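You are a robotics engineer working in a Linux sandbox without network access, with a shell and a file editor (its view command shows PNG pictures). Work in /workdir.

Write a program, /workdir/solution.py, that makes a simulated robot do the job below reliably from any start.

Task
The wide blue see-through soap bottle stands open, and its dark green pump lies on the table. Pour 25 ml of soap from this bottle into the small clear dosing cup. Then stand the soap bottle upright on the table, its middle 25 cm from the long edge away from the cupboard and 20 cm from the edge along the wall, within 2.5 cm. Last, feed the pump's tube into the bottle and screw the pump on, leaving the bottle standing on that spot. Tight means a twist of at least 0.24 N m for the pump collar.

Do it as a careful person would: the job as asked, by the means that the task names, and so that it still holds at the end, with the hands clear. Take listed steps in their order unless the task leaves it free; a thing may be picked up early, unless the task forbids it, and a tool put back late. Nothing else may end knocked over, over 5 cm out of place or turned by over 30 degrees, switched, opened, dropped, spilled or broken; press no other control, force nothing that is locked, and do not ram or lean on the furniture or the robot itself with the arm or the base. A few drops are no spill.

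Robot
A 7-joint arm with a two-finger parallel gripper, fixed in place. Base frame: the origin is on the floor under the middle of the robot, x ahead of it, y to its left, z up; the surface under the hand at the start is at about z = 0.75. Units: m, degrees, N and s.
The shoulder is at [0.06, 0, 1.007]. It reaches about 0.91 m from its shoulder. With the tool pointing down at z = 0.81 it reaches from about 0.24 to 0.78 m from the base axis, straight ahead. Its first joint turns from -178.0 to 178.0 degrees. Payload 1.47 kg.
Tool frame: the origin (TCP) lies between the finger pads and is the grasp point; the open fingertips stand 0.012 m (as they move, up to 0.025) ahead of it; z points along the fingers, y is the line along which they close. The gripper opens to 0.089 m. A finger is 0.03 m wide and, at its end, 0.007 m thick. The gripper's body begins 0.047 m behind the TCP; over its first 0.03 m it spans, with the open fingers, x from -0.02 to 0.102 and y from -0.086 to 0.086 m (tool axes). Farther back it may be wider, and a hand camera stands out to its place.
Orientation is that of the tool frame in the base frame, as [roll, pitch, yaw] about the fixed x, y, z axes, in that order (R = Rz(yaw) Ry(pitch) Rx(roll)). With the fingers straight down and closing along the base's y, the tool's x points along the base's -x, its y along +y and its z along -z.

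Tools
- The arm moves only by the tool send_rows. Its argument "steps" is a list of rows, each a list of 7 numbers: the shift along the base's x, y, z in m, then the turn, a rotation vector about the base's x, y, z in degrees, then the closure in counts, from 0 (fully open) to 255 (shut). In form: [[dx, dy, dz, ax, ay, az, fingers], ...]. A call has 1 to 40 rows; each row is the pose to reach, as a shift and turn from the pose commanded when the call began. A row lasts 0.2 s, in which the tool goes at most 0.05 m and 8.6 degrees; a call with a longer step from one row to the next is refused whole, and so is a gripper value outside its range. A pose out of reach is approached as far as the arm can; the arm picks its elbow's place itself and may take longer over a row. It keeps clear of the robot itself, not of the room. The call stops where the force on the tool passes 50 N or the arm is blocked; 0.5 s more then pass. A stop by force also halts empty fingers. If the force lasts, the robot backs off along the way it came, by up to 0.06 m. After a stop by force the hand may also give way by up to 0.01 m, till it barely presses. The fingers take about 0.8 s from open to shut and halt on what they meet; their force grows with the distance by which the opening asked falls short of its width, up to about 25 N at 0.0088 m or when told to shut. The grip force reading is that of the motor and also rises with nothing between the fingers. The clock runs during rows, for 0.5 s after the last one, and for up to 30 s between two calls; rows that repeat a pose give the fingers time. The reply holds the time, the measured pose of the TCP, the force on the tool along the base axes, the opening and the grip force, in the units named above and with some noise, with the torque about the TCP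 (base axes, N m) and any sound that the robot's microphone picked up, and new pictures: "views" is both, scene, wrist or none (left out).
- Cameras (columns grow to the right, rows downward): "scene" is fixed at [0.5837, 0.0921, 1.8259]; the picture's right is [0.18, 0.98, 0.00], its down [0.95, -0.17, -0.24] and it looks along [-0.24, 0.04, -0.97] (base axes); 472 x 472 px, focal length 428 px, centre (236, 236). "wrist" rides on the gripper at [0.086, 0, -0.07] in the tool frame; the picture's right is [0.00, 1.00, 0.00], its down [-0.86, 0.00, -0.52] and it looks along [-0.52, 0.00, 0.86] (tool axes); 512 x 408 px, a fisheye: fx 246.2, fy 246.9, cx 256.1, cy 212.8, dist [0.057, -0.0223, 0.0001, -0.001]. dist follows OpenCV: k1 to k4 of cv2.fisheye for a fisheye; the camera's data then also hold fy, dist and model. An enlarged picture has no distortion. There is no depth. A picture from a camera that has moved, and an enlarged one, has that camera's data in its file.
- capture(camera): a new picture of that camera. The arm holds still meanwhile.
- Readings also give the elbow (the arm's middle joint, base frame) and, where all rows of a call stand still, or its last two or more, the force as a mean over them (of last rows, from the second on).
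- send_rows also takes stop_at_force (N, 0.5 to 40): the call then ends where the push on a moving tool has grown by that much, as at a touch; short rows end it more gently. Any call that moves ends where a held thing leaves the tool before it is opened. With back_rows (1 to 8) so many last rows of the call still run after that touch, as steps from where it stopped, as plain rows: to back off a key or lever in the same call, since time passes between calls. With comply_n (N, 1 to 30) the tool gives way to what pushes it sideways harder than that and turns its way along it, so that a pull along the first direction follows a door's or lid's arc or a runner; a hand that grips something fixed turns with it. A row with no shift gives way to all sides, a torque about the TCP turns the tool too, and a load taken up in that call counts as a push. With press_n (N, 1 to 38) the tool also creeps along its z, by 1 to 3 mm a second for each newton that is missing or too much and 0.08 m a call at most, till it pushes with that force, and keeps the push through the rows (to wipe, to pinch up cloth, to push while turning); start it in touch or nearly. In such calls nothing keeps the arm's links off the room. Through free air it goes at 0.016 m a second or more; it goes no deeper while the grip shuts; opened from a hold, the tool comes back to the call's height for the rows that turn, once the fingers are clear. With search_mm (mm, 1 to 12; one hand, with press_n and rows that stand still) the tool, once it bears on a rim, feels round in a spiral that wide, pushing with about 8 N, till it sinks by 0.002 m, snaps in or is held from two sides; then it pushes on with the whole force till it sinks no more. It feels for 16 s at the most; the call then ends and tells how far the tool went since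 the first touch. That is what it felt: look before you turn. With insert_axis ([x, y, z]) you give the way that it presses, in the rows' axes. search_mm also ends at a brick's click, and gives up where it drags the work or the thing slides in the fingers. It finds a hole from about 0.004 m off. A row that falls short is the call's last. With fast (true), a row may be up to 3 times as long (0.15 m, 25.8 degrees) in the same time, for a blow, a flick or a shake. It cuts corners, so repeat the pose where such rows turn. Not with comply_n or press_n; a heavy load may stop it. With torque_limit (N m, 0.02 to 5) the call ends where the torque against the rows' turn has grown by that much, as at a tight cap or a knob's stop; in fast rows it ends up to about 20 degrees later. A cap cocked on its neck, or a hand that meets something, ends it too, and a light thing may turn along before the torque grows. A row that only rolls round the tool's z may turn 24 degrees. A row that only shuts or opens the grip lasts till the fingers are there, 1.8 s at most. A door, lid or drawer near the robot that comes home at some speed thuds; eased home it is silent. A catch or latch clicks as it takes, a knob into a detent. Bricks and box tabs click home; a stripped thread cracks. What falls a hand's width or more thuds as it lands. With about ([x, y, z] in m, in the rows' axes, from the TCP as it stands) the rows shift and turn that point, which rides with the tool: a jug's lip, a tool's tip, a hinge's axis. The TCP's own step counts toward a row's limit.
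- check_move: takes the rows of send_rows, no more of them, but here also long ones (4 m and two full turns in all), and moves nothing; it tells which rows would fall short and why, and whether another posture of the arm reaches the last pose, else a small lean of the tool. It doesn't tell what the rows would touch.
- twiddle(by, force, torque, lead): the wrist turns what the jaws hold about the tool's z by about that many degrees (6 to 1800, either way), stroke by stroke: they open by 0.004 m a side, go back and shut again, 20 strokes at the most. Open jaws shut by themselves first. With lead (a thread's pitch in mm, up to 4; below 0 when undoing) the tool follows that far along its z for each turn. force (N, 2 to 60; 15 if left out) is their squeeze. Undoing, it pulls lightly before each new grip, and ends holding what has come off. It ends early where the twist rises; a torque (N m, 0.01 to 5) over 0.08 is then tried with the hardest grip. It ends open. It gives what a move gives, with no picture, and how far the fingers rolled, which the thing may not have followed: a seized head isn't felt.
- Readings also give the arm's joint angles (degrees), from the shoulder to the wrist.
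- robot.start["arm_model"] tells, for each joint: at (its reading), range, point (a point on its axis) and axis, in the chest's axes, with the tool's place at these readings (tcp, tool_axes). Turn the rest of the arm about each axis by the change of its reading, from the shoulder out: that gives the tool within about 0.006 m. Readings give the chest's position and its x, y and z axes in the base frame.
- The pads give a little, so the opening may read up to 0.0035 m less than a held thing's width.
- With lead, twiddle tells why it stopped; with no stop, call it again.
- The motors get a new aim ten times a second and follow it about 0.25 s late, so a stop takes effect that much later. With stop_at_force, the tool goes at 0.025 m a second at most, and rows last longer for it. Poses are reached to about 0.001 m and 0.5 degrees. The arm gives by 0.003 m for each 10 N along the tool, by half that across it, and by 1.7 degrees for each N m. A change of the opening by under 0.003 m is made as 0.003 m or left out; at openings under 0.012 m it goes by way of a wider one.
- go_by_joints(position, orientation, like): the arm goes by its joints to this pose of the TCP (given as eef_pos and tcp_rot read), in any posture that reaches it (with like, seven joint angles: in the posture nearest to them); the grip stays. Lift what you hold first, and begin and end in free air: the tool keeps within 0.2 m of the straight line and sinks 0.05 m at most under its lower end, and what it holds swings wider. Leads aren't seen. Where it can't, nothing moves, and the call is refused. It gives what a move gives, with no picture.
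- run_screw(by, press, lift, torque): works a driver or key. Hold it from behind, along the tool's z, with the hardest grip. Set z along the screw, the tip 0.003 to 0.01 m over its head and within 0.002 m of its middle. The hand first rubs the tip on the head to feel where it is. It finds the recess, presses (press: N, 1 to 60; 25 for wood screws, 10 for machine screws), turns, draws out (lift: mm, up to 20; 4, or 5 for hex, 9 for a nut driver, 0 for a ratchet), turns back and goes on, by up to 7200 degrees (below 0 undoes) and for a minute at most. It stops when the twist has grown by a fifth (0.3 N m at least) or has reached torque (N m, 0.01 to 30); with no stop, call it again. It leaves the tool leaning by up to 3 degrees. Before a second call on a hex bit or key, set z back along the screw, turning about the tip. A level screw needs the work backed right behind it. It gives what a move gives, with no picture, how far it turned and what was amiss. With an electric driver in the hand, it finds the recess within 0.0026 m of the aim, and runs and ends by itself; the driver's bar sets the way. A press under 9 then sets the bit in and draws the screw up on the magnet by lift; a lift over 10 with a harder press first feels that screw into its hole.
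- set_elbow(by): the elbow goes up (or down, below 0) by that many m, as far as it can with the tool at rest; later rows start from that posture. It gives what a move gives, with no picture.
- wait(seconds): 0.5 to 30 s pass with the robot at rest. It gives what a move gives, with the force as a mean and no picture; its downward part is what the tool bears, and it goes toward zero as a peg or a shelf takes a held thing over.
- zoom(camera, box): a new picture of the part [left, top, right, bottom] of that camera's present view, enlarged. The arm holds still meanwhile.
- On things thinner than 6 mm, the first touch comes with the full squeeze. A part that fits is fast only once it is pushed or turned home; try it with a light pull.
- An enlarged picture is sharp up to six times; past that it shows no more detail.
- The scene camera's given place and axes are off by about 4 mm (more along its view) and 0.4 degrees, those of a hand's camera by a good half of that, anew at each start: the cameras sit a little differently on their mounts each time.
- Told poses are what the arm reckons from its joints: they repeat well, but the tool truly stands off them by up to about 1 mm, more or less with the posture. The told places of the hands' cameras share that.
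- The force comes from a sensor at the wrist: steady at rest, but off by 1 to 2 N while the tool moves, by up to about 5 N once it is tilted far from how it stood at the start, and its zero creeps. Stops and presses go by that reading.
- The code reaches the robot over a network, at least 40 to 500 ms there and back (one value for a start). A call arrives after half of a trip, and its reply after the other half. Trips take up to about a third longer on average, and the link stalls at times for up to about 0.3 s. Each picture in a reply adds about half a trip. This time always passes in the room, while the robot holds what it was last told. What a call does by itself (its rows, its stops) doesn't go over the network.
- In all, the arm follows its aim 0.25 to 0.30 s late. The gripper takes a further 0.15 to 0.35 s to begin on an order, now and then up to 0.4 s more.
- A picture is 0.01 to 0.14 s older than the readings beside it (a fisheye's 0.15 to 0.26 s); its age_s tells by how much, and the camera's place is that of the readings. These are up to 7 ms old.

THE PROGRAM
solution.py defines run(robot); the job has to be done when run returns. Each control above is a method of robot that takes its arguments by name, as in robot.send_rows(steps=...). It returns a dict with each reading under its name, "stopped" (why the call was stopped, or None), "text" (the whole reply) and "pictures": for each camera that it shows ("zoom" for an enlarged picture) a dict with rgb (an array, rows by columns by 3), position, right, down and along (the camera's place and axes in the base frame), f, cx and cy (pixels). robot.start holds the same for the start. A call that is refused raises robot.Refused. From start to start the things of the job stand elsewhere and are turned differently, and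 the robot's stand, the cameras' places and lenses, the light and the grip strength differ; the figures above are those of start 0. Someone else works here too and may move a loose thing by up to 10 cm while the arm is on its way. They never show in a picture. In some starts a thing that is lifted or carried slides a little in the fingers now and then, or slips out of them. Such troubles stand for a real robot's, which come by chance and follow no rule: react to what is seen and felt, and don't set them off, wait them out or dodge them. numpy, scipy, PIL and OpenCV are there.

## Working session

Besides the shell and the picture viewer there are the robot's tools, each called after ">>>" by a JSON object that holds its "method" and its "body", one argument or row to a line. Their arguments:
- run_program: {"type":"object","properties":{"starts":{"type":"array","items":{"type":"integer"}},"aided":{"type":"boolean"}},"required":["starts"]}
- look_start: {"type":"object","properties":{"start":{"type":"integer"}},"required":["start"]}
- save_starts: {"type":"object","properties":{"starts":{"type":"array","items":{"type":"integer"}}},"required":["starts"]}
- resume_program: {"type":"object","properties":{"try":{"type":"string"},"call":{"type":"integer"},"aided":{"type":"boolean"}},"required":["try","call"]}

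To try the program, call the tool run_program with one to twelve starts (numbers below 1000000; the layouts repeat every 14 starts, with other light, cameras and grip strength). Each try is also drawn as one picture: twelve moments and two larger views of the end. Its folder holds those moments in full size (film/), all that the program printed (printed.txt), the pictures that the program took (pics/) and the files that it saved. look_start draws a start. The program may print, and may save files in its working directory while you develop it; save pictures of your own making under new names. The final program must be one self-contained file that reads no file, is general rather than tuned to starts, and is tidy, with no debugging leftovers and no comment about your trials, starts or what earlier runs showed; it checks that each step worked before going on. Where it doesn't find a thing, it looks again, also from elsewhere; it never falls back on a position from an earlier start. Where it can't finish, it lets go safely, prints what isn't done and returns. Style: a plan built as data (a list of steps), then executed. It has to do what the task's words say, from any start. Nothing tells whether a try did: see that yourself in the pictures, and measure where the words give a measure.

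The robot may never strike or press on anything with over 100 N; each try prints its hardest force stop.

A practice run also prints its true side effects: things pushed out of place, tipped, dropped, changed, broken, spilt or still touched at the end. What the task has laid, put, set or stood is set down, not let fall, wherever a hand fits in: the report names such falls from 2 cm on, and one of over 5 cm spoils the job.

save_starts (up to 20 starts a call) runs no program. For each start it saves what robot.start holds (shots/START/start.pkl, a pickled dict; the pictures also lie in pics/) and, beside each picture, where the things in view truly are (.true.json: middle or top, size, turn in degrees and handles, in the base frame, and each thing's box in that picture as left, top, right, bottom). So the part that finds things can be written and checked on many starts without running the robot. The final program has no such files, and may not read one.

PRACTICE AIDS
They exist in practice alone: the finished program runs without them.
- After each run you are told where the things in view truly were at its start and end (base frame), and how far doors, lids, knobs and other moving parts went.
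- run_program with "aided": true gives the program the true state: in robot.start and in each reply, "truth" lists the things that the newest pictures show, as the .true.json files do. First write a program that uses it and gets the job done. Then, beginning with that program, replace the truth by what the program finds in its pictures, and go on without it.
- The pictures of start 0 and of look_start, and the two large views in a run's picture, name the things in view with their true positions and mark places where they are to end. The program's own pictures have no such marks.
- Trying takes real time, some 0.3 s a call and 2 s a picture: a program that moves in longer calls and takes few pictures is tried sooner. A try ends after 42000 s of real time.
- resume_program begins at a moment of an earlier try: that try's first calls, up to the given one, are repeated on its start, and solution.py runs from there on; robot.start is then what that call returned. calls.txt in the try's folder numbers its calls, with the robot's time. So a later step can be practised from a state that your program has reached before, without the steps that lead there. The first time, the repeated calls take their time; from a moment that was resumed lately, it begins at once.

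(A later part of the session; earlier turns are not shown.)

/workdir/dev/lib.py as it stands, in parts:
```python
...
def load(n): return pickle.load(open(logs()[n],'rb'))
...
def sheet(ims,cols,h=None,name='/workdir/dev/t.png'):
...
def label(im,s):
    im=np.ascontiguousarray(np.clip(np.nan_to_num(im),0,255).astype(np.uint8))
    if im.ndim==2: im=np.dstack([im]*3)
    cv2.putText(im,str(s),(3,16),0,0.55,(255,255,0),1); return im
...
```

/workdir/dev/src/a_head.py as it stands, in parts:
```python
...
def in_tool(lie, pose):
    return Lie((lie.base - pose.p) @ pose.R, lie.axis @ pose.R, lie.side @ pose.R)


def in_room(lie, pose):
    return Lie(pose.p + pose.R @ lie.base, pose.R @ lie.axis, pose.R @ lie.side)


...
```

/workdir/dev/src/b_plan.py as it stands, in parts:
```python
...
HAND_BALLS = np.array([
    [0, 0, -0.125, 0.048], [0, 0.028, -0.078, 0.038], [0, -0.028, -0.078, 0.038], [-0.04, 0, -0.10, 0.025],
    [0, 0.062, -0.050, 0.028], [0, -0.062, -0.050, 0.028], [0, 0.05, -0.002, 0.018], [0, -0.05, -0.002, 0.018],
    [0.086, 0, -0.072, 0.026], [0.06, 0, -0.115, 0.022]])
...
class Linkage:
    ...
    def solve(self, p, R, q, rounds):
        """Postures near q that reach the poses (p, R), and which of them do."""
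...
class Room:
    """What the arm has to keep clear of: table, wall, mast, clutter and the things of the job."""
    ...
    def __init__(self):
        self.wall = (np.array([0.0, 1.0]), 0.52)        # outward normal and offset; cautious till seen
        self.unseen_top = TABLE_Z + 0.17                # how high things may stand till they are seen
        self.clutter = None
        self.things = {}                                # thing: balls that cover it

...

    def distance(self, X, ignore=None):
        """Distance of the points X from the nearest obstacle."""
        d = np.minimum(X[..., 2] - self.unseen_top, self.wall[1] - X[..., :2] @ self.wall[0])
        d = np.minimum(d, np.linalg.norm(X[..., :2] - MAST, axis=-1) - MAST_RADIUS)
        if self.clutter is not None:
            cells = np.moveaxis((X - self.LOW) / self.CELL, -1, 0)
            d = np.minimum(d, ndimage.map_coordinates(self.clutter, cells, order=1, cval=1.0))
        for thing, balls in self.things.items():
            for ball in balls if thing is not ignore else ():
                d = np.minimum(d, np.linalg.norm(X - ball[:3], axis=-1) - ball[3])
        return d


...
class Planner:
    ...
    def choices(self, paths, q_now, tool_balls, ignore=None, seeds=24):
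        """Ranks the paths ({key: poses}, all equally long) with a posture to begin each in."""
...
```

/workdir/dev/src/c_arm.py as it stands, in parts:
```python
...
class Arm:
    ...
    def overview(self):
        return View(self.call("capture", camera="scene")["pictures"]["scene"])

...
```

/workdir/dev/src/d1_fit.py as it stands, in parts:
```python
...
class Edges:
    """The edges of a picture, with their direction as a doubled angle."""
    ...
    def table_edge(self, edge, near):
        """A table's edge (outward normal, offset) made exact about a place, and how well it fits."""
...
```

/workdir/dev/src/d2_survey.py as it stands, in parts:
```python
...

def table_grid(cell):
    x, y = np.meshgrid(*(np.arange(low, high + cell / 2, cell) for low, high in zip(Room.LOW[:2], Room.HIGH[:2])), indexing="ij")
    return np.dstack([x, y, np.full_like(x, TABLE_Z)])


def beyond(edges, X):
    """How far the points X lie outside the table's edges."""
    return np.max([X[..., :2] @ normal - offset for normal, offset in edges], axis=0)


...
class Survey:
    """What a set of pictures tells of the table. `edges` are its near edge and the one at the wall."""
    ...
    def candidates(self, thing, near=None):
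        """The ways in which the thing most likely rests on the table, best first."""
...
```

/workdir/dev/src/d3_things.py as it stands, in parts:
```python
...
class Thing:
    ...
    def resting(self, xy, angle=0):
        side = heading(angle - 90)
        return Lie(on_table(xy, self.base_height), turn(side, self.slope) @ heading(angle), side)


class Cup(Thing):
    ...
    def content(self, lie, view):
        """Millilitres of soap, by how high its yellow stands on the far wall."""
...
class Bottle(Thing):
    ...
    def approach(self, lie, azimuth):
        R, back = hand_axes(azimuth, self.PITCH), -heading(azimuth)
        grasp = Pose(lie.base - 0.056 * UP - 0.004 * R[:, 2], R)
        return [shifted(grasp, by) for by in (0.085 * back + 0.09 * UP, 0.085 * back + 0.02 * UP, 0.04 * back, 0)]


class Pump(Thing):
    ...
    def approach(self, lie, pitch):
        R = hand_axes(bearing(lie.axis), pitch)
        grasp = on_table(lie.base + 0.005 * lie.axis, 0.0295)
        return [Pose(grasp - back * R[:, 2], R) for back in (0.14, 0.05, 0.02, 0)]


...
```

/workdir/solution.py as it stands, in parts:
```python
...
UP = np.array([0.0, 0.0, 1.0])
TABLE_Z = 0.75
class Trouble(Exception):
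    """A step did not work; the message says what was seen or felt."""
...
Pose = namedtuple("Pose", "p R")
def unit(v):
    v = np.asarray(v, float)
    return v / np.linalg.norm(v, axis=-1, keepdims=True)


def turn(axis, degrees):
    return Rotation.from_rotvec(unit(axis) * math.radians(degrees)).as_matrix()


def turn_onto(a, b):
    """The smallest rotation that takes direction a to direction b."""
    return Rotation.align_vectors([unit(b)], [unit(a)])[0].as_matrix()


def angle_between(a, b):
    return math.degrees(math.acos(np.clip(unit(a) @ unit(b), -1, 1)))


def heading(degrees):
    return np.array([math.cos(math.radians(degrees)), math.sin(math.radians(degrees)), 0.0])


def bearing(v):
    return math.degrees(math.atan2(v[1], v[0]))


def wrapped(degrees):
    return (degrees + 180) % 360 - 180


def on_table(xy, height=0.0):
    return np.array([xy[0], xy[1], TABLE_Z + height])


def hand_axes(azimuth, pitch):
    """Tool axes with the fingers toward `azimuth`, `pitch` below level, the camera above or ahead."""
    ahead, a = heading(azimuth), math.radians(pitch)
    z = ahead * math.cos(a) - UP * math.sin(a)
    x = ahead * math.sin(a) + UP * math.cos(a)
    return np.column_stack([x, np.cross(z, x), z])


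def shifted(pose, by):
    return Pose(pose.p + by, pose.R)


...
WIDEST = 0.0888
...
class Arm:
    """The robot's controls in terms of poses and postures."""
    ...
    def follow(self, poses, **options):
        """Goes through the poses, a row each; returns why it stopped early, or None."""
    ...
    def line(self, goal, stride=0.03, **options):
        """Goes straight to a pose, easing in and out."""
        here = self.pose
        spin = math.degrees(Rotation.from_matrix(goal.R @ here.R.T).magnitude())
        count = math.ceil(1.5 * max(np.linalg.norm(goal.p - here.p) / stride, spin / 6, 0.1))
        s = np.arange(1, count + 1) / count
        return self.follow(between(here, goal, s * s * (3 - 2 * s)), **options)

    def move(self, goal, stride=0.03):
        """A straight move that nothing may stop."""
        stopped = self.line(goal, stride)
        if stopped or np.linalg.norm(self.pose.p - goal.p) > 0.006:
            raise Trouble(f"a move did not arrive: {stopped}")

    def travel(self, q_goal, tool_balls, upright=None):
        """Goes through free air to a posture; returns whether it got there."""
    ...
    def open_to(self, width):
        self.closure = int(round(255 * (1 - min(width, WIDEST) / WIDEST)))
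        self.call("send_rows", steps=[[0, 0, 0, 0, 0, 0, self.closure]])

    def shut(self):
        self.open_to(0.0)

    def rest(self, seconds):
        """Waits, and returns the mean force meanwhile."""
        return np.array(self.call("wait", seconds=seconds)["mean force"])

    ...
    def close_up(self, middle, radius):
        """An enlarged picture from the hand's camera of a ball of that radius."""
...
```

```bash
cd /workdir && python3 - <<'E'
def sub(f,a,b):
    s=open(f).read(); assert a in s,(f,a); open(f,'w').write(s.replace(a,b,1))
B='dev/src/b_plan.py'
s=open(B).read()
i=s.index('        self.clutter = None'); j=s.index('    def distance(')
s=s[:i]+'''        self.heights = self.clutter = None
        self.things = {}                                # thing: balls that cover it

    @classmethod
    def grid(cls, cell):
        x, y = np.meshgrid(*(np.arange(low, high + cell / 2, cell) for low, high in zip(cls.LOW[:2], cls.HIGH[:2])), indexing="ij")
        return np.dstack([x, y, np.full_like(x, TABLE_Z)])

    def set_clutter(self, heights):
        levels = (np.arange(round((self.HIGH[2] - self.LOW[2]) / self.CELL) + 1) - 0.5) * self.CELL
        solid = (levels <= heights[..., None]) & (heights[..., None] > 0)
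        solid[0, 0, 0] = True
        self.heights, self.unseen_top = heights, TABLE_Z
        self.clutter = ndimage.distance_transform_edt(~solid) * self.CELL - self.CELL / 2

    def put(self, thing, balls):
        """Makes a thing an obstacle of its own, and no longer part of the clutter."""
        self.things[thing] = balls
        gaps = np.linalg.norm(self.grid(self.CELL)[..., None, :2] - balls[:, :2], axis=-1) - balls[:, 3]
        self.set_clutter(np.where(gaps.min(axis=-1) < 0.018, 0.0, self.heights))

'''+s[j:]
open(B,'w').write(s)
D='dev/src/d2_survey.py'
s=open(D).read()
i=s.index('def table_grid'); j=s.index('def beyond')
s=(s[:i]+s[j:]).replace('table_grid(','Room.grid(')
open(D,'w').write(s)
E
cat > dev/src/e1_hand.py <<'E'


# ---------------------------------------------------------------- finding and handling things

GOOD_FIT = 0.42
# Places (x, y) of the hand, with its azimuth and pitch, from which all of the table shows.
LOOKOUTS = [(0.29, 0.38, 180, 90), (0.29, 0.10, 180, 90), (0.29, -0.15, 180, 90),
            (0.66, -0.12, 0, 60), (0.70, 0.14, 0, 60), (0.62, 0.38, 0, 60)]


class Worker:
    """Keeps track of the things on the table and in the hand, and moves among them."""

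    def __init__(self, robot):
        self.room = Room()
        self.arm = Arm(robot, self.room)
        self.survey = self.edges = None
        self.surveys = 0
        self.places = {}                # thing: how it rests
        self.missing = {}               # thing: where it was last
        self.held = self.grip = None    # the thing in the hand, and how it lies in the tool's frame
        self.way_out = []               # poses that lead from the work back to free air

    def reach(self, paths, ignore=None, mind_load=False):
        """Goes to the beginning of the best of the paths, and returns its key."""
        balls = np.vstack([HAND_BALLS, self.held.balls(self.grip)]) if self.held else HAND_BALLS
        upright = (self.grip.axis, 45) if self.held is BOTTLE else None
        for choice in self.arm.planner.choices(paths, self.arm.q, balls if mind_load else HAND_BALLS, ignore)[:8]:
            if self.arm.travel(choice.q, balls, upright):
                return choice.key
        raise Trouble("the arm finds no free way there")

    def look_at(self, point, distance, avoid=()):
        """Aims the hand's camera at a point from a side not yet used, and returns that side."""
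        sight = self.arm.mount.p + distance * unit([-0.28, 0, 0.96])
        axes = {a: hand_axes(a, 55) for a in range(-180, 180, 30) if all(abs(wrapped(a - used)) >= 60 for used in avoid)}
        return self.reach({a: [Pose(point - R @ sight, R)] for a, R in axes.items()}, mind_load=True)

    def look_out(self, x, y, azimuth, pitch):
        """A picture from about that lookout, a little elsewhere with each new survey."""
        aside = 0.025 * heading(110 * self.surveys) * (self.surveys > 1)
        self.reach({lean: [Pose(on_table((x, y), 0.34) + aside, hand_axes(azimuth + lean, pitch))] for lean in (-10, 0, 10)})
        return self.arm.picture()

    def survey_table(self):
        self.surveys += 1
        views = []
        for lookout in LOOKOUTS:
            views.append(self.look_out(*lookout))
            if lookout in LOOKOUTS[0:3:2]:
                views.append(self.arm.overview())
        self.survey = Survey(views, self.edges)
        self.edges, self.missing, self.room.things = self.survey.edges, {}, {}
        self.room.wall = self.edges[1]
        self.room.set_clutter(self.survey.heights())
        for thing, lie in self.places.items():
            self.note(thing, lie)

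    def search_about(self, point):
        """A survey of the table round a point, seen from two sides and from above."""
        sides, views = [], []
        for _ in range(2):
            sides.append(self.look_at(on_table(point), 0.42, sides))
            views += [self.arm.picture(), self.arm.overview()]
        return Survey(views, self.edges, hand_full=self.held is not None)

    def find(self, thing):
        last = self.missing.pop(thing, None)
        survey = self.survey if last is None else self.search_about(last)
        for guess in survey.candidates(thing, last):
            try:
                self.look_at(thing.balls(guess)[:, :3].mean(axis=0), 0.3)
            except Trouble:
                continue
            lie = self.sight(thing, guess, thing.play)
            if lie is not None:
                return self.note(thing, lie)
        self.survey = None
        raise Trouble(f"the {thing.name} is nowhere to be seen")

    def sight(self, thing, guess, play, edges=None):
        """How a thing lies near a guess, by a close look, or None if it is not there."""
        lie, score = (edges or Edges(self.arm.close_up(thing.balls(guess)))).find(thing, guess, play)
        return lie if score > GOOD_FIT else None

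    def note(self, thing, lie):
        self.places[thing] = lie
        self.room.put(thing, thing.balls(lie))

    def forget(self, thing):
        self.places.pop(thing, None)
        self.room.things.pop(thing, None)

    def miss(self, thing, point):
        """Notes that a thing is somewhere about a point, and keeps the arm off all that part of the table."""
        self.forget(thing)
        self.missing[thing] = point
        self.room.things[thing] = np.array([[*on_table(point, thing.base_height - 0.08), 0.15]])

    def confirm(self, thing, edges=None):
        """Looks whether a thing still rests where it did, and returns its exact lie."""
        lie = self.sight(thing, self.places[thing], thing.play, edges)
        if lie is None:
            self.miss(thing, self.places[thing].base)
            raise Trouble(f"the {thing.name} is not where it was")
        self.note(thing, lie)
        return lie

    def check_grip(self, edges=None):
        """Looks how the held thing lies in the fingers, for it may have slid."""
        thing, pose = self.held, self.arm.pose
        guess = in_room(self.grip, pose)
        edges = edges or Edges(self.arm.close_up(thing.balls(guess)))
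        lie = self.sight(thing, guess, thing.play_in_hand, edges) or self.sight(thing, guess, 2 * np.array(thing.play_in_hand), edges)
        if lie is None:
            raise Trouble(f"the {thing.name} does not show in the fingers")
        self.grip = in_tool(lie, pose)

    def holding(self, base, axis, R):
        """The pose, with axes near R, that brings the held thing's base and axis there."""
        R = turn_onto(R @ self.grip.axis, axis) @ R
        return Pose(base - R @ self.grip.base, R)

    def take(self, thing):
        self.arm.open_to(thing.opening)
        grasp = self.reach({grasp: thing.approach(self.places[thing], grasp) for grasp in thing.grasps}, ignore=thing)
        for stage in (1, 2, 3):
            if stage < 3:
                path = thing.approach(self.confirm(thing), grasp)
            self.way_out = path[stage - 1::-1]
            self.arm.move(path[stage], 0.015)
        lie = self.confirm(thing)
        if np.linalg.norm(thing.approach(lie, grasp)[-1].p - path[-1].p) > 0.006:
            raise Trouble(f"the {thing.name} is not between the fingers")
        self.arm.shut()
        if abs(self.arm.opening - thing.width) > 0.004:
            self.arm.open_to(thing.opening)
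            raise Trouble(f"the fingers did not shut on the {thing.name} as they should")
        self.held, self.grip = thing, in_tool(lie, self.arm.pose)
        self.forget(thing)
        self.way_out = []
        self.arm.move(shifted(self.arm.pose, 0.07 * UP), 0.015)
        self.check_grip()
        return lie

    def lower(self, pose, force=3.5):
        """Goes down toward a pose, and a little past it, till something bears; returns how far above it."""
        for _ in range(3):
            before = self.arm.pose.p[2]
            self.arm.line(shifted(pose, -0.012 * UP), 0.01, stop_at_force=force)
            above = self.arm.pose.p[2] - pose.p[2]
            if above < 0.004 or before - self.arm.pose.p[2] < 0.002 or not self.still_held():
                break
        return above

    def set_down(self, lie):
        """Sets the held thing down to rest as `lie`, and lets go of it."""
        thing = self.held
        ways_out = {grasp: thing.approach(lie, grasp)[::-1] for grasp in thing.grasps}
        grasp = self.reach({grasp: [self.holding(lie.base + 0.07 * UP, lie.axis, way[0].R), *way] for grasp, way in ways_out.items()})
        self.check_grip()
        down = self.holding(lie.base, lie.axis, ways_out[grasp][0].R)
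        self.way_out = [shifted(down, 0.07 * UP)]
        self.arm.move(shifted(down, 0.04 * UP))
        if not -0.011 < self.lower(down) < 0.012:
            raise Trouble(f"the {thing.name} did not meet the table where it should")
        self.let_go(thing.opening)
        self.note(thing, lie)
        self.way_out = ways_out[grasp][1:]
        self.withdraw()
        self.confirm(thing)

    def let_go(self, opening):
        self.arm.open_to(opening)
        self.held = self.grip = None

    def still_held(self):
        return self.held is None or self.arm.opening > self.held.width - 0.006

    def withdraw(self):
        """Backs out of the work into free air."""
        while self.way_out:
            self.arm.line(self.way_out.pop(0), 0.02)

    def recover(self):
        """After trouble: notices a thing that has left the fingers, and backs out."""
        self.arm.rest(1.0)
        if not self.still_held():
            print(f"the {self.held.name} slipped out of the fingers")
            self.miss(self.held, in_room(self.grip, self.arm.pose).base)
            self.let_go(WIDEST)
        self.withdraw()
E
cat > dev/src/e2_job.py <<'E'


# ---------------------------------------------------------------- the job

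DOSE = 25.0                     # ml
SPOT = (0.25, 0.20)             # from the table's near edge and from its edge at the wall
TIGHT = 0.24                    # N m


class Job(Worker):
    """The steps of the job, and how far it has come."""

    def __init__(self, robot):
        super().__init__(robot)
        self.spot = self.pump_place = None
        self.dose, self.dry_tilt = 0.0, 70.0
        self.camera_checked = self.fed = self.screwed = self.tight = self.finished = False

    @property
    def dosed(self):
        return self.dose > DOSE - 1.5

    def on_spot(self, within):
        return BOTTLE in self.places and np.linalg.norm(self.places[BOTTLE].base[:2] - self.spot) < within

    def free_hand(self):
        if self.held:
            self.set_down(BOTTLE.resting(self.spot) if self.held is BOTTLE else self.pump_place)

    def look_over_table(self):
        self.free_hand()
        self.survey_table()

    def check_camera(self):
        """Sees the cup from three sides: what does not agree is the error in the camera's told place."""
        sides, rows, seen = [], [], []
        for _ in range(3):
            sides.append(self.look_at(self.places[CUP].base + 0.024 * UP, 0.26, sides))
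            seen.append(self.confirm(CUP).base - TABLE_Z * UP)
            rows.append(np.hstack([np.eye(3)[:, :2], self.arm.pose.R]))
        solution, squares = np.linalg.lstsq(np.vstack(rows), np.ravel(seen), rcond=None)[:2]
        if squares[0] > 0.004 ** 2:
            raise Trouble("the views of the cup do not agree")
        self.arm.camera_error += solution[2:]
        self.note(CUP, CUP.resting(solution[:2]))
        self.camera_checked = True

    def measure_spot(self):
        def spot(edges):
            return np.linalg.solve([normal for normal, _ in edges], [offset for _, offset in edges] - np.array(SPOT))

        picture = Edges(self.look_out(*LOOKOUTS[0]))
        edges, scores = zip(*(picture.table_edge(edge, spot(self.edges)) for edge in self.edges))
        if min(scores) < GOOD_FIT:
            self.survey = self.edges = None
            raise Trouble("the table's edges do not show clearly")
        self.edges, self.spot = edges, spot(edges)

    def take_bottle(self):
        self.free_hand()
        self.take(BOTTLE)

    def pouring(self, azimuth, tilt):
        """The pose in which the tilted bottle's lip is over the cup, and its foot clear of the table."""
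        ahead, cos, sin = heading(azimuth), math.cos(math.radians(tilt)), math.sin(math.radians(tilt))
        height = max(0.076, 0.035 + 0.134 * cos + 0.0225 * sin) + 0.002 * max(0, 60 - tilt)
        lip = on_table(self.places[CUP].base + 0.002 * ahead, height)
        return self.holding(lip + 0.01 * (sin * UP - cos * ahead), cos * UP + sin * ahead, hand_axes(azimuth, BOTTLE.PITCH + tilt))

    def watch(self):
        """One look at the cup and the bottle's mouth; returns how much more soap is in the cup."""
        mouth = BOTTLE.balls(in_room(self.grip, self.arm.pose))[2:]
        edges = Edges(self.arm.close_up(np.vstack([CUP.balls(self.places[CUP]), mouth])))
        before, self.dose = self.dose, CUP.content(self.confirm(CUP, edges), edges.view)
        self.check_grip(edges)
        return self.dose - before

    def tip(self, azimuth, tilt, by):
        """Tips the hand by just so much, and keeps the lip over the cup."""
        aim = self.pouring(azimuth, tilt)
        R = turn(heading(azimuth + 90), by) @ self.arm.pose.R
        self.arm.move(Pose(aim.p + (aim.R - R) @ self.grip.base, R), 0.01)

    def pour(self):
        azimuth = self.reach({a: [self.pouring(a, tilt) for tilt in (40, 55, 70, 85, 100)] for a in range(-180, 180, 15)},
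                             ignore=CUP, mind_load=True)
        for tilt in (55, self.dry_tilt):
            self.watch()
            self.way_out.insert(0, self.arm.pose)
            self.arm.move(self.pouring(azimuth, tilt), 0.015)
        self.way_out.insert(0, self.pouring(azimuth, 70))
        rise = self.watch()
        while self.dose + rise < DOSE - 0.4 and tilt < 104:
            lack = DOSE - self.dose - 2 * rise
            if lack > 0.4:
                step = np.clip(lack / 12, 0.1, 1.25)
                tilt += step
                self.tip(azimuth, tilt, step)
            self.arm.rest(1.5)
            rise = self.watch()
            if self.dose > 0:
                self.dry_tilt = max(self.dry_tilt, tilt - 6)
        self.tip(azimuth, tilt - 10, -10)
        self.arm.rest(1.5)
        self.watch()
        if not self.dosed:
            raise Trouble(f"only {self.dose:.1f} ml are in the cup")

    def stand_bottle(self):
        self.set_down(BOTTLE.resting(self.spot))

    def take_pump(self):
        self.pump_place = self.places[PUMP]
        self.take(PUMP)

    def feeding(self, azimuth, height):
        """The pose in which the pump's base is so high over the mouth, its tube in the mouth's middle."""
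        R = self.holding(0, -UP, hand_axes(azimuth, 29) @ turn(UP, 180)).R
        bend = np.interp(height, *PUMP.JOINTS.T) * self.grip.side
        return Pose(on_table(self.places[BOTTLE].base, BOTTLE.base_height + height) - R @ (self.grip.base + bend), R)

    def feed_tube(self):
        heights = (0.138, 0.10, 0.055, 0.031)
        azimuth = self.reach({a: [shifted(self.feeding(a, 0.165), -0.08 * heading(a)), *(self.feeding(a, h) for h in (*heights, 0.005))]
                              for a in range(-180, 180, 15)}, ignore=BOTTLE)
        self.way_out = [self.arm.pose]
        self.sight_pump_and_bottle()
        self.arm.move(self.feeding(azimuth, heights[0]), 0.015)
        for height, following in zip(heights, (*heights[1:], HEAD.RESTING)):
            self.way_out.insert(0, self.arm.pose)
            self.sight_pump_and_bottle()
            self.arm.line(self.feeding(azimuth, height), 0.01, stop_at_force=3.5)
            if following == HEAD.RESTING:
                above = self.lower(self.feeding(azimuth, following))
            else:
                self.arm.line(self.feeding(azimuth, following), 0.01, stop_at_force=3.5)
                above = self.arm.pose.p[2] - self.feeding(azimuth, following).p[2]
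            if above > 0.006 or not self.still_held():
                raise Trouble("the pump caught on the bottle's mouth")
        pose, head = self.arm.pose, in_room(self.grip, self.arm.pose)
        self.let_go(0.055)
        self.note(HEAD, Lie(head.base, -UP, heading(bearing(head.side))))
        self.fed = True
        back = shifted(pose, -0.06 * pose.R[:, 2])
        self.way_out = [back, shifted(back, 0.1 * UP)]

    def sight_pump_and_bottle(self):
        balls = np.vstack([PUMP.balls(in_room(self.grip, self.arm.pose)), BOTTLE.balls(self.places[BOTTLE])[2:]])
        edges = Edges(self.arm.close_up(balls))
        self.check_grip(edges)
        self.confirm(BOTTLE, edges)

    def sight_head(self):
        """Looks at the bottle and the pump on it; returns how high the pump's base is over the mouth."""
        edges = Edges(self.arm.close_up(np.vstack([HEAD.balls(self.places[HEAD]), BOTTLE.balls(self.places[BOTTLE])])))
        mouth = self.confirm(BOTTLE, edges).base
        head = self.sight(HEAD, Lie(mouth + 0.012 * UP, -UP, self.places[HEAD].side), HEAD.play, edges)
        if head is None:
            self.fed = self.screwed = self.tight = False
            self.forget(HEAD)
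            self.miss(PUMP, mouth)
            raise Trouble("the pump is not on the bottle")
        self.note(HEAD, head)
        return head.base[2] - mouth[2]

    def grip_collar(self, sweep, height):
        """Takes the collar from above, with the nozzle between the fingers and room to turn."""
        def path(lean):
            azimuth, at = bearing(self.places[HEAD].side) + lean, on_table(self.places[BOTTLE].base, BOTTLE.base_height + height)
            return [Pose(at + 0.08 * UP, hand_axes(azimuth, 90)), *(Pose(at, hand_axes(azimuth - a, 90)) for a in range(0, sweep + 1, 30))]

        self.arm.open_to(0.06)
        for _ in range(3):
            expected = self.places[HEAD].side
            lean = self.reach({lean: path(lean) for lean in (0, 180)}, ignore=HEAD)
            over = self.sight_head()
            if angle_between(expected, self.places[HEAD].side) < 25:
                break
        above, at = path(lean)[:2]
        self.arm.move(above)
        self.way_out = [above]
        if self.arm.line(at, 0.01, stop_at_force=5):
            raise Trouble("the fingers met something on their way to the collar")
        self.arm.shut()
        if abs(self.arm.opening - PUMP.width) > 0.003:
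            self.arm.open_to(0.06)
            raise Trouble("the fingers did not shut on the collar")
        return over

    def twist(self, press, sweep, pace, limit):
        """Presses the collar down and turns it clockwise; returns the twist that it then bears."""
        start = self.arm.pose
        self.arm.follow([start] * 8, press_n=press)
        pose, zero = self.arm.pose, self.arm.reply["ft_torque"][2]
        self.arm.follow([Pose(pose.p, turn(UP, -a) @ pose.R) for a in range(pace, sweep + 1, pace)], press_n=press, torque_limit=limit)
        torque = self.arm.reply["ft_torque"][2] - zero
        head = self.places[HEAD]
        self.places[HEAD] = head._replace(side=heading(bearing(self.arm.pose.R @ start.R.T @ head.side)))
        return torque

    def release_collar(self):
        self.arm.follow([self.arm.pose] * 5, press_n=1)
        self.arm.open_to(0.06)
        self.way_out = [shifted(self.arm.pose, 0.08 * UP)]

    def screw_pump(self):
        self.grip_collar(180, 0.008)
        torque = self.twist(18, 180, 10, 0.09)
        self.release_collar()
        self.screwed = torque > 0.08

    def tighten(self):
        self.tight = True

    def leave(self):
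        self.finished = True
E
cat > dev/src/f_plan.py <<'E'


# ---------------------------------------------------------------- the plan

Step = namedtuple("Step", "title act due tries")

# The first step that is due is done next, so a step is done again if its result is lost.
PLAN = [
    Step("look over the table", Job.look_over_table, lambda job: job.survey is None, 8),
    Step("find the dosing cup", lambda job: job.find(CUP), lambda job: not job.dosed and CUP not in job.places, 6),
    Step("check the hand's camera", Job.check_camera, lambda job: not job.camera_checked, 4),
    Step("measure out the bottle's spot", Job.measure_spot, lambda job: job.spot is None, 3),
    Step("find the soap bottle", lambda job: job.find(BOTTLE), lambda job: job.held is not BOTTLE and BOTTLE not in job.places, 8),
    Step("pick up the bottle", Job.take_bottle,
         lambda job: job.held is not BOTTLE and not job.fed and not (job.dosed and job.on_spot(0.012)), 8),
    Step("pour the dose into the cup", Job.pour, lambda job: not job.dosed, 6),
    Step("stand the bottle on its spot", Job.stand_bottle, lambda job: job.held is BOTTLE, 6),
    Step("find the pump", lambda job: job.find(PUMP), lambda job: not job.fed and job.held is None and PUMP not in job.places, 8),
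    Step("pick up the pump", Job.take_pump, lambda job: not job.fed and job.held is None, 8),
    Step("feed the tube into the bottle", Job.feed_tube, lambda job: not job.fed, 8),
    Step("screw the pump down", Job.screw_pump, lambda job: not job.screwed, 10),
    Step("tighten the collar", Job.tighten, lambda job: not job.tight, 4),
    Step("check the work and take the hand away", Job.leave, lambda job: not job.finished, 4),
]


def attempt(job, title, act, refusal):
    try:
        act(job)
        job.withdraw()
    except (Trouble, refusal) as trouble:
        print(f"{title}: {trouble}")
        job.recover()


def run(robot):
    job, tries = Job(robot), Counter()
    while step := next((step for step in PLAN if step.due(job)), None):
        tries[step.title] += 1
        if tries[step.title] > step.tries:
            attempt(job, "let go", Job.free_hand, robot.Refused)
            print("Not done:", "; ".join(step.title for step in PLAN if step.due(job)))
            return
        attempt(job, step.title, step.act, robot.Refused)
    print(f"Done, with {job.dose:.1f} ml in the cup.")
E
cat > dev/xdebug.py <<'E'


# ======== development wrapper (never part of the final program)
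import pickle, time, os, glob
np.set_printoptions(precision=4, suppress=True, linewidth=200)
NAMES = {CUP: 'dosing cup', BOTTLE: 'soap pump bottle', PUMP: 'pump swivel', HEAD: 'pump swivel'}
THINGS = dict(CUP=CUP, BOTTLE=BOTTLE, PUMP=PUMP, HEAD=HEAD)
TRUTH, FITS, J = {}, [], [None]
class Pk(pickle.Pickler):
    def persistent_id(self, o):
        for k, t in THINGS.items():
            if o is t: return k
        if J[0] is not None and o is J[0].arm.robot: return 'robot'
        if type(o).__name__ in ('Job','Room','Arm','Linkage','Planner','View','Survey'):
            if id(o) in self.seen: return ('ref', id(o))
            self.seen[id(o)] = o
            return ('obj', id(o), type(o).__name__, dict(o.__dict__))
        if type(o).__name__ in ('Pose','Lie'): return ('nt', type(o).__name__, list(o))
class Un(pickle.Unpickler):
    def persistent_load(self, k):
        if k == 'robot': return self.robot
        if isinstance(k, str): return THINGS[k]
        if k[0] == 'nt': return globals()[k[1]](*k[2])
        if k[0] == 'ref': return self.seen[k[1]]
        o = self.seen[k[1]] = object.__new__(globals()[k[2]]); o.__dict__.update(k[3]); return o
def save(job, name):
    with open(name, 'wb') as f:
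        p = Pk(f); p.seen = {}; p.dump(job)
def say(tag):
    r = J[0].arm.reply
    print(f"   {tag} t {r['t']} p {r['eef_pos']} rot {r['tcp_rot']} F {r.get('mean force', r['force'])} T {r['ft_torque']} w {r['grip_width']} {r['finger_force']} {(r['stopped'] or '')[:90]}")
_call = Arm.call
def call(self, control, **k):
    r = _call(self, control, **k)
    for t in r.get('truth', []): TRUTH[t['name']] = t
    if control == 'send_rows' and (r['stopped'] or 'press_n' in k) and DEBUG.get('moves', 1): say(control + str({a: b for a, b in k.items() if a != 'steps'}))
    return r
Arm.call = call
_find = Edges.find
def find(self, thing, guess, reach):
    t0 = time.process_time(); lie, s = _find(self, thing, guess, reach); t = TRUTH.get(NAMES[thing]); e = ''
    if t:
        c = lie.base + lie.axis * {CUP: 0.024, BOTTLE: -0.067}.get(thing, 0); e = ((c - np.array(t.get('pivot', t['centre']))) * 1000).round(1)
    pose = J[0].arm.pose; g = in_tool(lie, pose)
    if DEBUG.get('fits', 1):
        print(f"      fit {thing.name} s {s:.2f} moved {((lie.base - guess.base) * 1000).round(1)} err {e}" + (f" grip {(g.base * 1000).round(1)} {g.axis.round(3)} {g.side.round(1)}" if J[0].held is thing else f" side {bearing(lie.side):.0f} ax {lie.axis.round(2)}" if thing in (PUMP, HEAD) else '') + f" {time.process_time() - t0:.1f}s")
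    return lie, s
Edges.find = find
_watch = Job.watch
def watch(self):
    r = _watch(self); R = self.arm.pose.R
    print(f"      dose {self.dose:.2f} t {self.arm.reply['t']} tilt {angle_between(R @ self.grip.axis, UP):.1f} hand {angle_between(R @ [math.cos(math.radians(35)), 0, -math.sin(math.radians(35))], UP):.2f}")
    return r
Job.watch = watch
_attempt = attempt
class Stop(Exception): pass
def attempt(job, title, act, refusal):
    if title == DEBUG.get('stop'): raise Stop
    print(f"== {title} t {job.arm.reply['t']}")
    _attempt(job, title, act, refusal)
    if title.startswith('check the hand'): print('   camera', job.arm.camera_error * 1000)
    if title.startswith('measure') and 'table top' in TRUTH and job.spot is not None: print('   spot err', (job.spot - np.array(TRUTH['table top']['top'][:2]) - [-0.22, 0.425]) * 1000)
    if any(title.startswith(k) for k in DEBUG.get('save', ())):
        job.arm.rest(0.5); sv = job.survey
        save(job, f"state_{job.arm.reply['t']:.1f}.pkl"); print(f"   saved {job.arm.reply['t']:.1f}")
_Job, _run = Job, run
def run(robot):
    global Job
    if DEBUG.get('resume'):
        f = glob.glob(f"/workdir/runs/{DEBUG['resume']}/state_{robot.start['t']:.1f}.pkl") or print('NO STATE', robot.start['t'])
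        u = Un(open(f[0], 'rb')); u.robot, u.seen = robot, {}; job = u.load(); job.arm.reply = robot.start
    else:
        job = _Job(robot)
    J[0] = job
    for t in robot.start.get('truth', []): TRUTH[t['name']] = t
    if 'experiment' in globals(): return experiment(job)
    class Same:
        def __new__(cls, robot): return job
        free_hand = _Job.free_hand
    Job = Same
    try: _run(robot)
    except Stop: pass
    finally: Job = _Job
E
cat > dev/mk.sh <<'E'
#!/bin/bash
# dev/mk.sh "DEBUG dict" [experiment file] ; dev/mk.sh final
cd /workdir; cat dev/src/[a-f]*_*.py > solution.py
[ "$1" = final ] && exit
{ echo; echo "DEBUG = $1"; cat dev/xdebug.py $2; } >> solution.py
E
sed -i 's/\[a-d\]\*_/[a-f]*_/' dev/lib.py
dev/mk.sh "dict(save=['look over','pick up','stand','feed','screw'])"; python3 -c "import solution"
```

```text
(no output)
```

>>> {"method": "run_program", "body": {
  "starts": [2],
  "aided": true
}}

```text
start 2: the program ran to its end; ended at 75 s after 55 calls; force stops 0; side effects: none; picture: runs/015_start2/film.png
truly, at the start (base frame, m): soap pump bottle middle [0.521, 0.189, 0.817], turned -136.0 degrees; dosing cup middle [0.529, 0.003, 0.774], turned 134.0 degrees; table top top [0.75, 0.025, 0.75], turned 0.0 degrees; jar lid middle [0.64, -0.15, 0.779], turned 0.0 degrees; travel jar middle [0.64, -0.15, 0.766], turned 0.0 degrees; soap pump middle [0.706, 0.201, 0.76], slid to -0.0 (shut 0.0, open 0.011); pump swivel middle [0.703, 0.222, 0.763], turned to -0.0 degrees (shut 0.0, open 360.0); pump collar middle [0.704, 0.289, 0.771], turned 0.0 degrees; bottle cap middle [0.65, -0.28, 0.831], turned -85.0 degrees
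truly, at the end (base frame, m): soap pump bottle middle [0.521, 0.189, 0.817], turned -136.0 degrees; dosing cup middle [0.529, 0.003, 0.774], turned 134.0 degrees; table top top [0.75, 0.025, 0.75], turned 0.0 degrees; jar lid middle [0.64, -0.15, 0.779], turned 0.0 degrees; travel jar middle [0.64, -0.15, 0.766], turned 0.0 degrees; bottle cap middle [0.65, -0.28, 0.831], turned -85.0 degrees; medium travel bottle middle [0.65, -0.28, 0.793], turned -85.0 degrees; sponge middle [0.77, -0.15, 0.766]; bottle cap middle [0.74, -0.285, 0.831], turned -95.0 degrees; medium travel bottle middle [0.74, -0.285, 0.793], turned -95.0 degrees; soap pump middle [0.706, 0.201, 0.76], slid to -0.0 (shut 0.0, open 0.011); pump swivel middle [0.703, 0.222, 0.763], turned to -0.0 degrees (shut 0.0, open 360.0); pump collar middle [0.704, 0.289, 0.771], turned 0.0 degrees
truly, parts that move: soap pump slides from 0 (shut) to 11 (open) mm: -0 at the start, -0 to -0 on the way, -0 at the end; pump swivel turns from 0 (shut) to 360 (open) degrees: -0 at the start, -0 to -0 on the way, -0 at the end; white spray button slides from 0 (shut) to 5 (open) mm: -0 at the start, -0 to -0 on the way, -0 at the end; blue spray button slides from 0 (shut) to 5 (open) mm: -0 at the start, -0 to -0 on the way, -0 at the end
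== look over the table t 0.0
   saved 28.0
== find the dosing cup t 28.0
      fit dosing cup s 0.88 moved [ 1.6 -4.1 -7.9] err [-2.4 -2.1 -7.9] 0.3s
== check the hand's camera t 32.2
      fit dosing cup s 0.87 moved [0.8 1.7 0.2] err [-1.6 -0.5 -7.7] 0.3s
      fit dosing cup s 0.86 moved [ 1.7 -2.5  0.4] err [ 0.1 -3.  -7.3] 0.3s
check the hand's camera: the arm finds no free way there
   camera [0. 0. 0.]
== check the hand's camera t 39.4
      fit dosing cup s 0.89 moved [-2.   1.6 -0.9] err [-1.9 -1.4 -8.2] 0.3s
      fit dosing cup s 0.87 moved [1.7 0.  0.5] err [-0.2 -1.4 -7.7] 0.3s
check the hand's camera: the arm finds no free way there
   camera [0. 0. 0.]
== check the hand's camera t 50.4
      fit dosing cup s 0.89 moved [-1.4  0.  -0.1] err [-1.6 -1.4 -7.8] 0.3s
      fit dosing cup s 0.87 moved [ 1.9 -0.4  0. ] err [ 0.2 -1.8 -7.7] 0.3s
check the hand's camera: the arm finds no free way there
   camera [0. 0. 0.]
== check the hand's camera t 62.0
      fit dosing cup s 0.89 moved [-1.2  0.6 -0.4] err [-0.9 -1.1 -8.1] 0.3s
      fit dosing cup s 0.87 moved [ 0.6 -0.9  0.5] err [-0.4 -2.  -7.6] 0.3s
check the hand's camera: the arm finds no free way there
   camera [0. 0. 0.]
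== let go t 74.8
Not done: check the hand's camera; measure out the bottle's spot; find the soap bottle; pick up the bottle; pour the dose into the cup; find the pump; pick up the pump; feed the tube into the bottle; screw the pump down; tighten the collar; check the work and take the hand away
```

```bash
cd /workdir && cat > dev/st.py <<'E'
exec(open('/workdir/dev/lib.py').read())
DEBUG={}
exec(open('/workdir/dev/xdebug.py').read())
def state(path):
    u=Un(open(path,'rb')); u.robot,u.seen=None,{}; J[0]=u.load(); return J[0]
E
cat > dev/v14.py <<'E'
exec(open('/workdir/dev/st.py').read())
job=state(glob.glob('/workdir/runs/015_start2/state_*')[0])
H=job.room.heights
ims=[label(cv2.resize(cv2.applyColorMap((H/0.18*255).astype(np.uint8),cv2.COLORMAP_JET)[...,::-1],None,fx=4,fy=4,interpolation=0),'h')]+[v.rgb for v,o in job.survey.views]
sheet(ims,3,404)
print(job.arm.linkage.limits.T)
pt=np.array([0.529,0.003,0.774]); job.note(CUP,CUP.resting(pt))
for pitch in (55,65,75):
  sight = job.arm.mount.p + 0.26 * unit([-0.28, 0, 0.96])
  ch=job.arm.planner.choices({a:[Pose(pt-hand_axes(a,pitch)@sight,hand_axes(a,pitch))] for a in range(-180,180,30)},job.arm.q,HAND_BALLS)
  best={}
  for c in ch: best.setdefault(c.key,round(float(c.cost),1))
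  print(pitch,dict(sorted(best.items())))
for th in (CUP,BOTTLE,PUMP): print([l.base[:2].round(3).tolist() for l in job.survey.candidates(th)])
E
python3 dev/v14.py
```

```text
[[-175. -116. -175.   -3. -175.  -95. -175.]
 [ 175.  118.  175.  181.  175.  178.  175.]]
55 {-90: 3.9, -30: 1.6, 0: 5.5, 30: 5.1}
65 {-180: 4.3, -150: 1.6, -120: 1.5, -90: 0.6, -60: 1.6, -30: 0.9, 30: 3.7}
75 {-180: 5.2, -150: 1.4, -120: 0.6, -90: 0.6, -60: 0.7, -30: 0.9, 0: 3.3, 30: 3.5, 90: 3.2, 120: 4.4}
[[0.525, 0.005], [0.635, -0.15], [0.845, -0.25], [0.845, -0.455]]
[[0.52, 0.19], [0.82, -0.245], [1.08, -0.37], [0.685, 0.48]]
[[0.695, 0.22], [1.02, -0.33], [0.705, 0.315], [1.025, -0.42]]
```

View /workdir/dev/t.png

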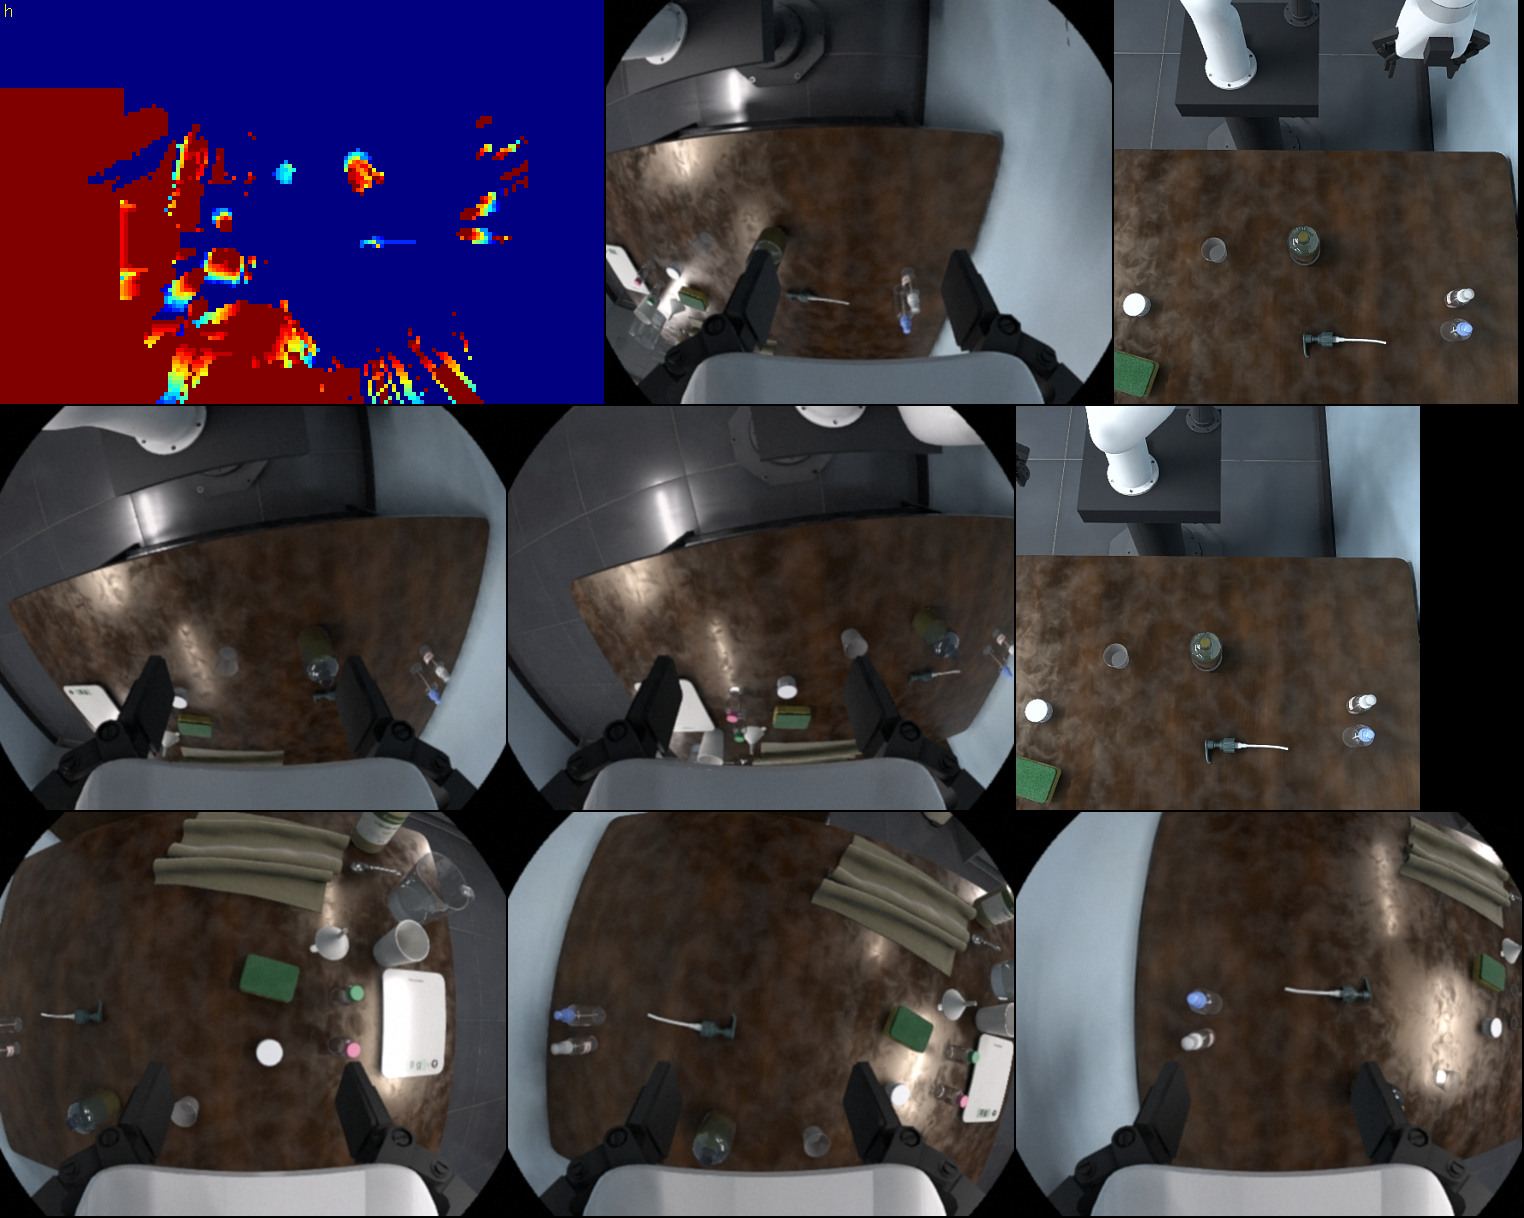

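```bash
cd /workdir && python3 - <<'E'
def sub(f,a,b):
    s=open(f).read(); assert a in s,(f,a); open(f,'w').write(s.replace(a,b,1))
H='dev/src/e1_hand.py'
sub(H,'''LOOKOUTS = [(0.29, 0.38, 180, 90), (0.29, 0.10, 180, 90), (0.29, -0.15, 180, 90),
            (0.66, -0.12, 0, 60), (0.70, 0.14, 0, 60), (0.62, 0.38, 0, 60)]''','''LOOKOUTS = [(0.29, 0.38, 180, 90), (0.29, 0.10, 180, 90), (0.29, -0.20, 180, 90),
            (0.40, -0.25, 0, 60), (0.42, 0.08, 0, 60), (0.40, 0.38, 0, 60),
            (0.62, 0.38, 0, 60), (0.70, 0.10, 0, 60), (0.66, -0.20, 0, 60)]''')
sub(H,'on_table((x, y), 0.34)','on_table((x, y), 0.39)')
E
cat > dev/x1.py <<'E'
def experiment(job):
    log=[]
    for i,l in enumerate(LOOKOUTS):
        try: v=job.look_out(*l)
        except Trouble as e: print('FAIL',l,e); continue
        log.append((f'w{i}',job.arm.reply['pictures']['wrist']))
        if i in (0,2): job.arm.overview(); log.append((f's{i}',job.arm.reply['pictures']['scene']))
    pickle.dump((log,TRUTH),open('survey.pkl','wb'))
E
dev/mk.sh "dict()" dev/x1.py; python3 -c "import solution"
```

```text
(no output)
```

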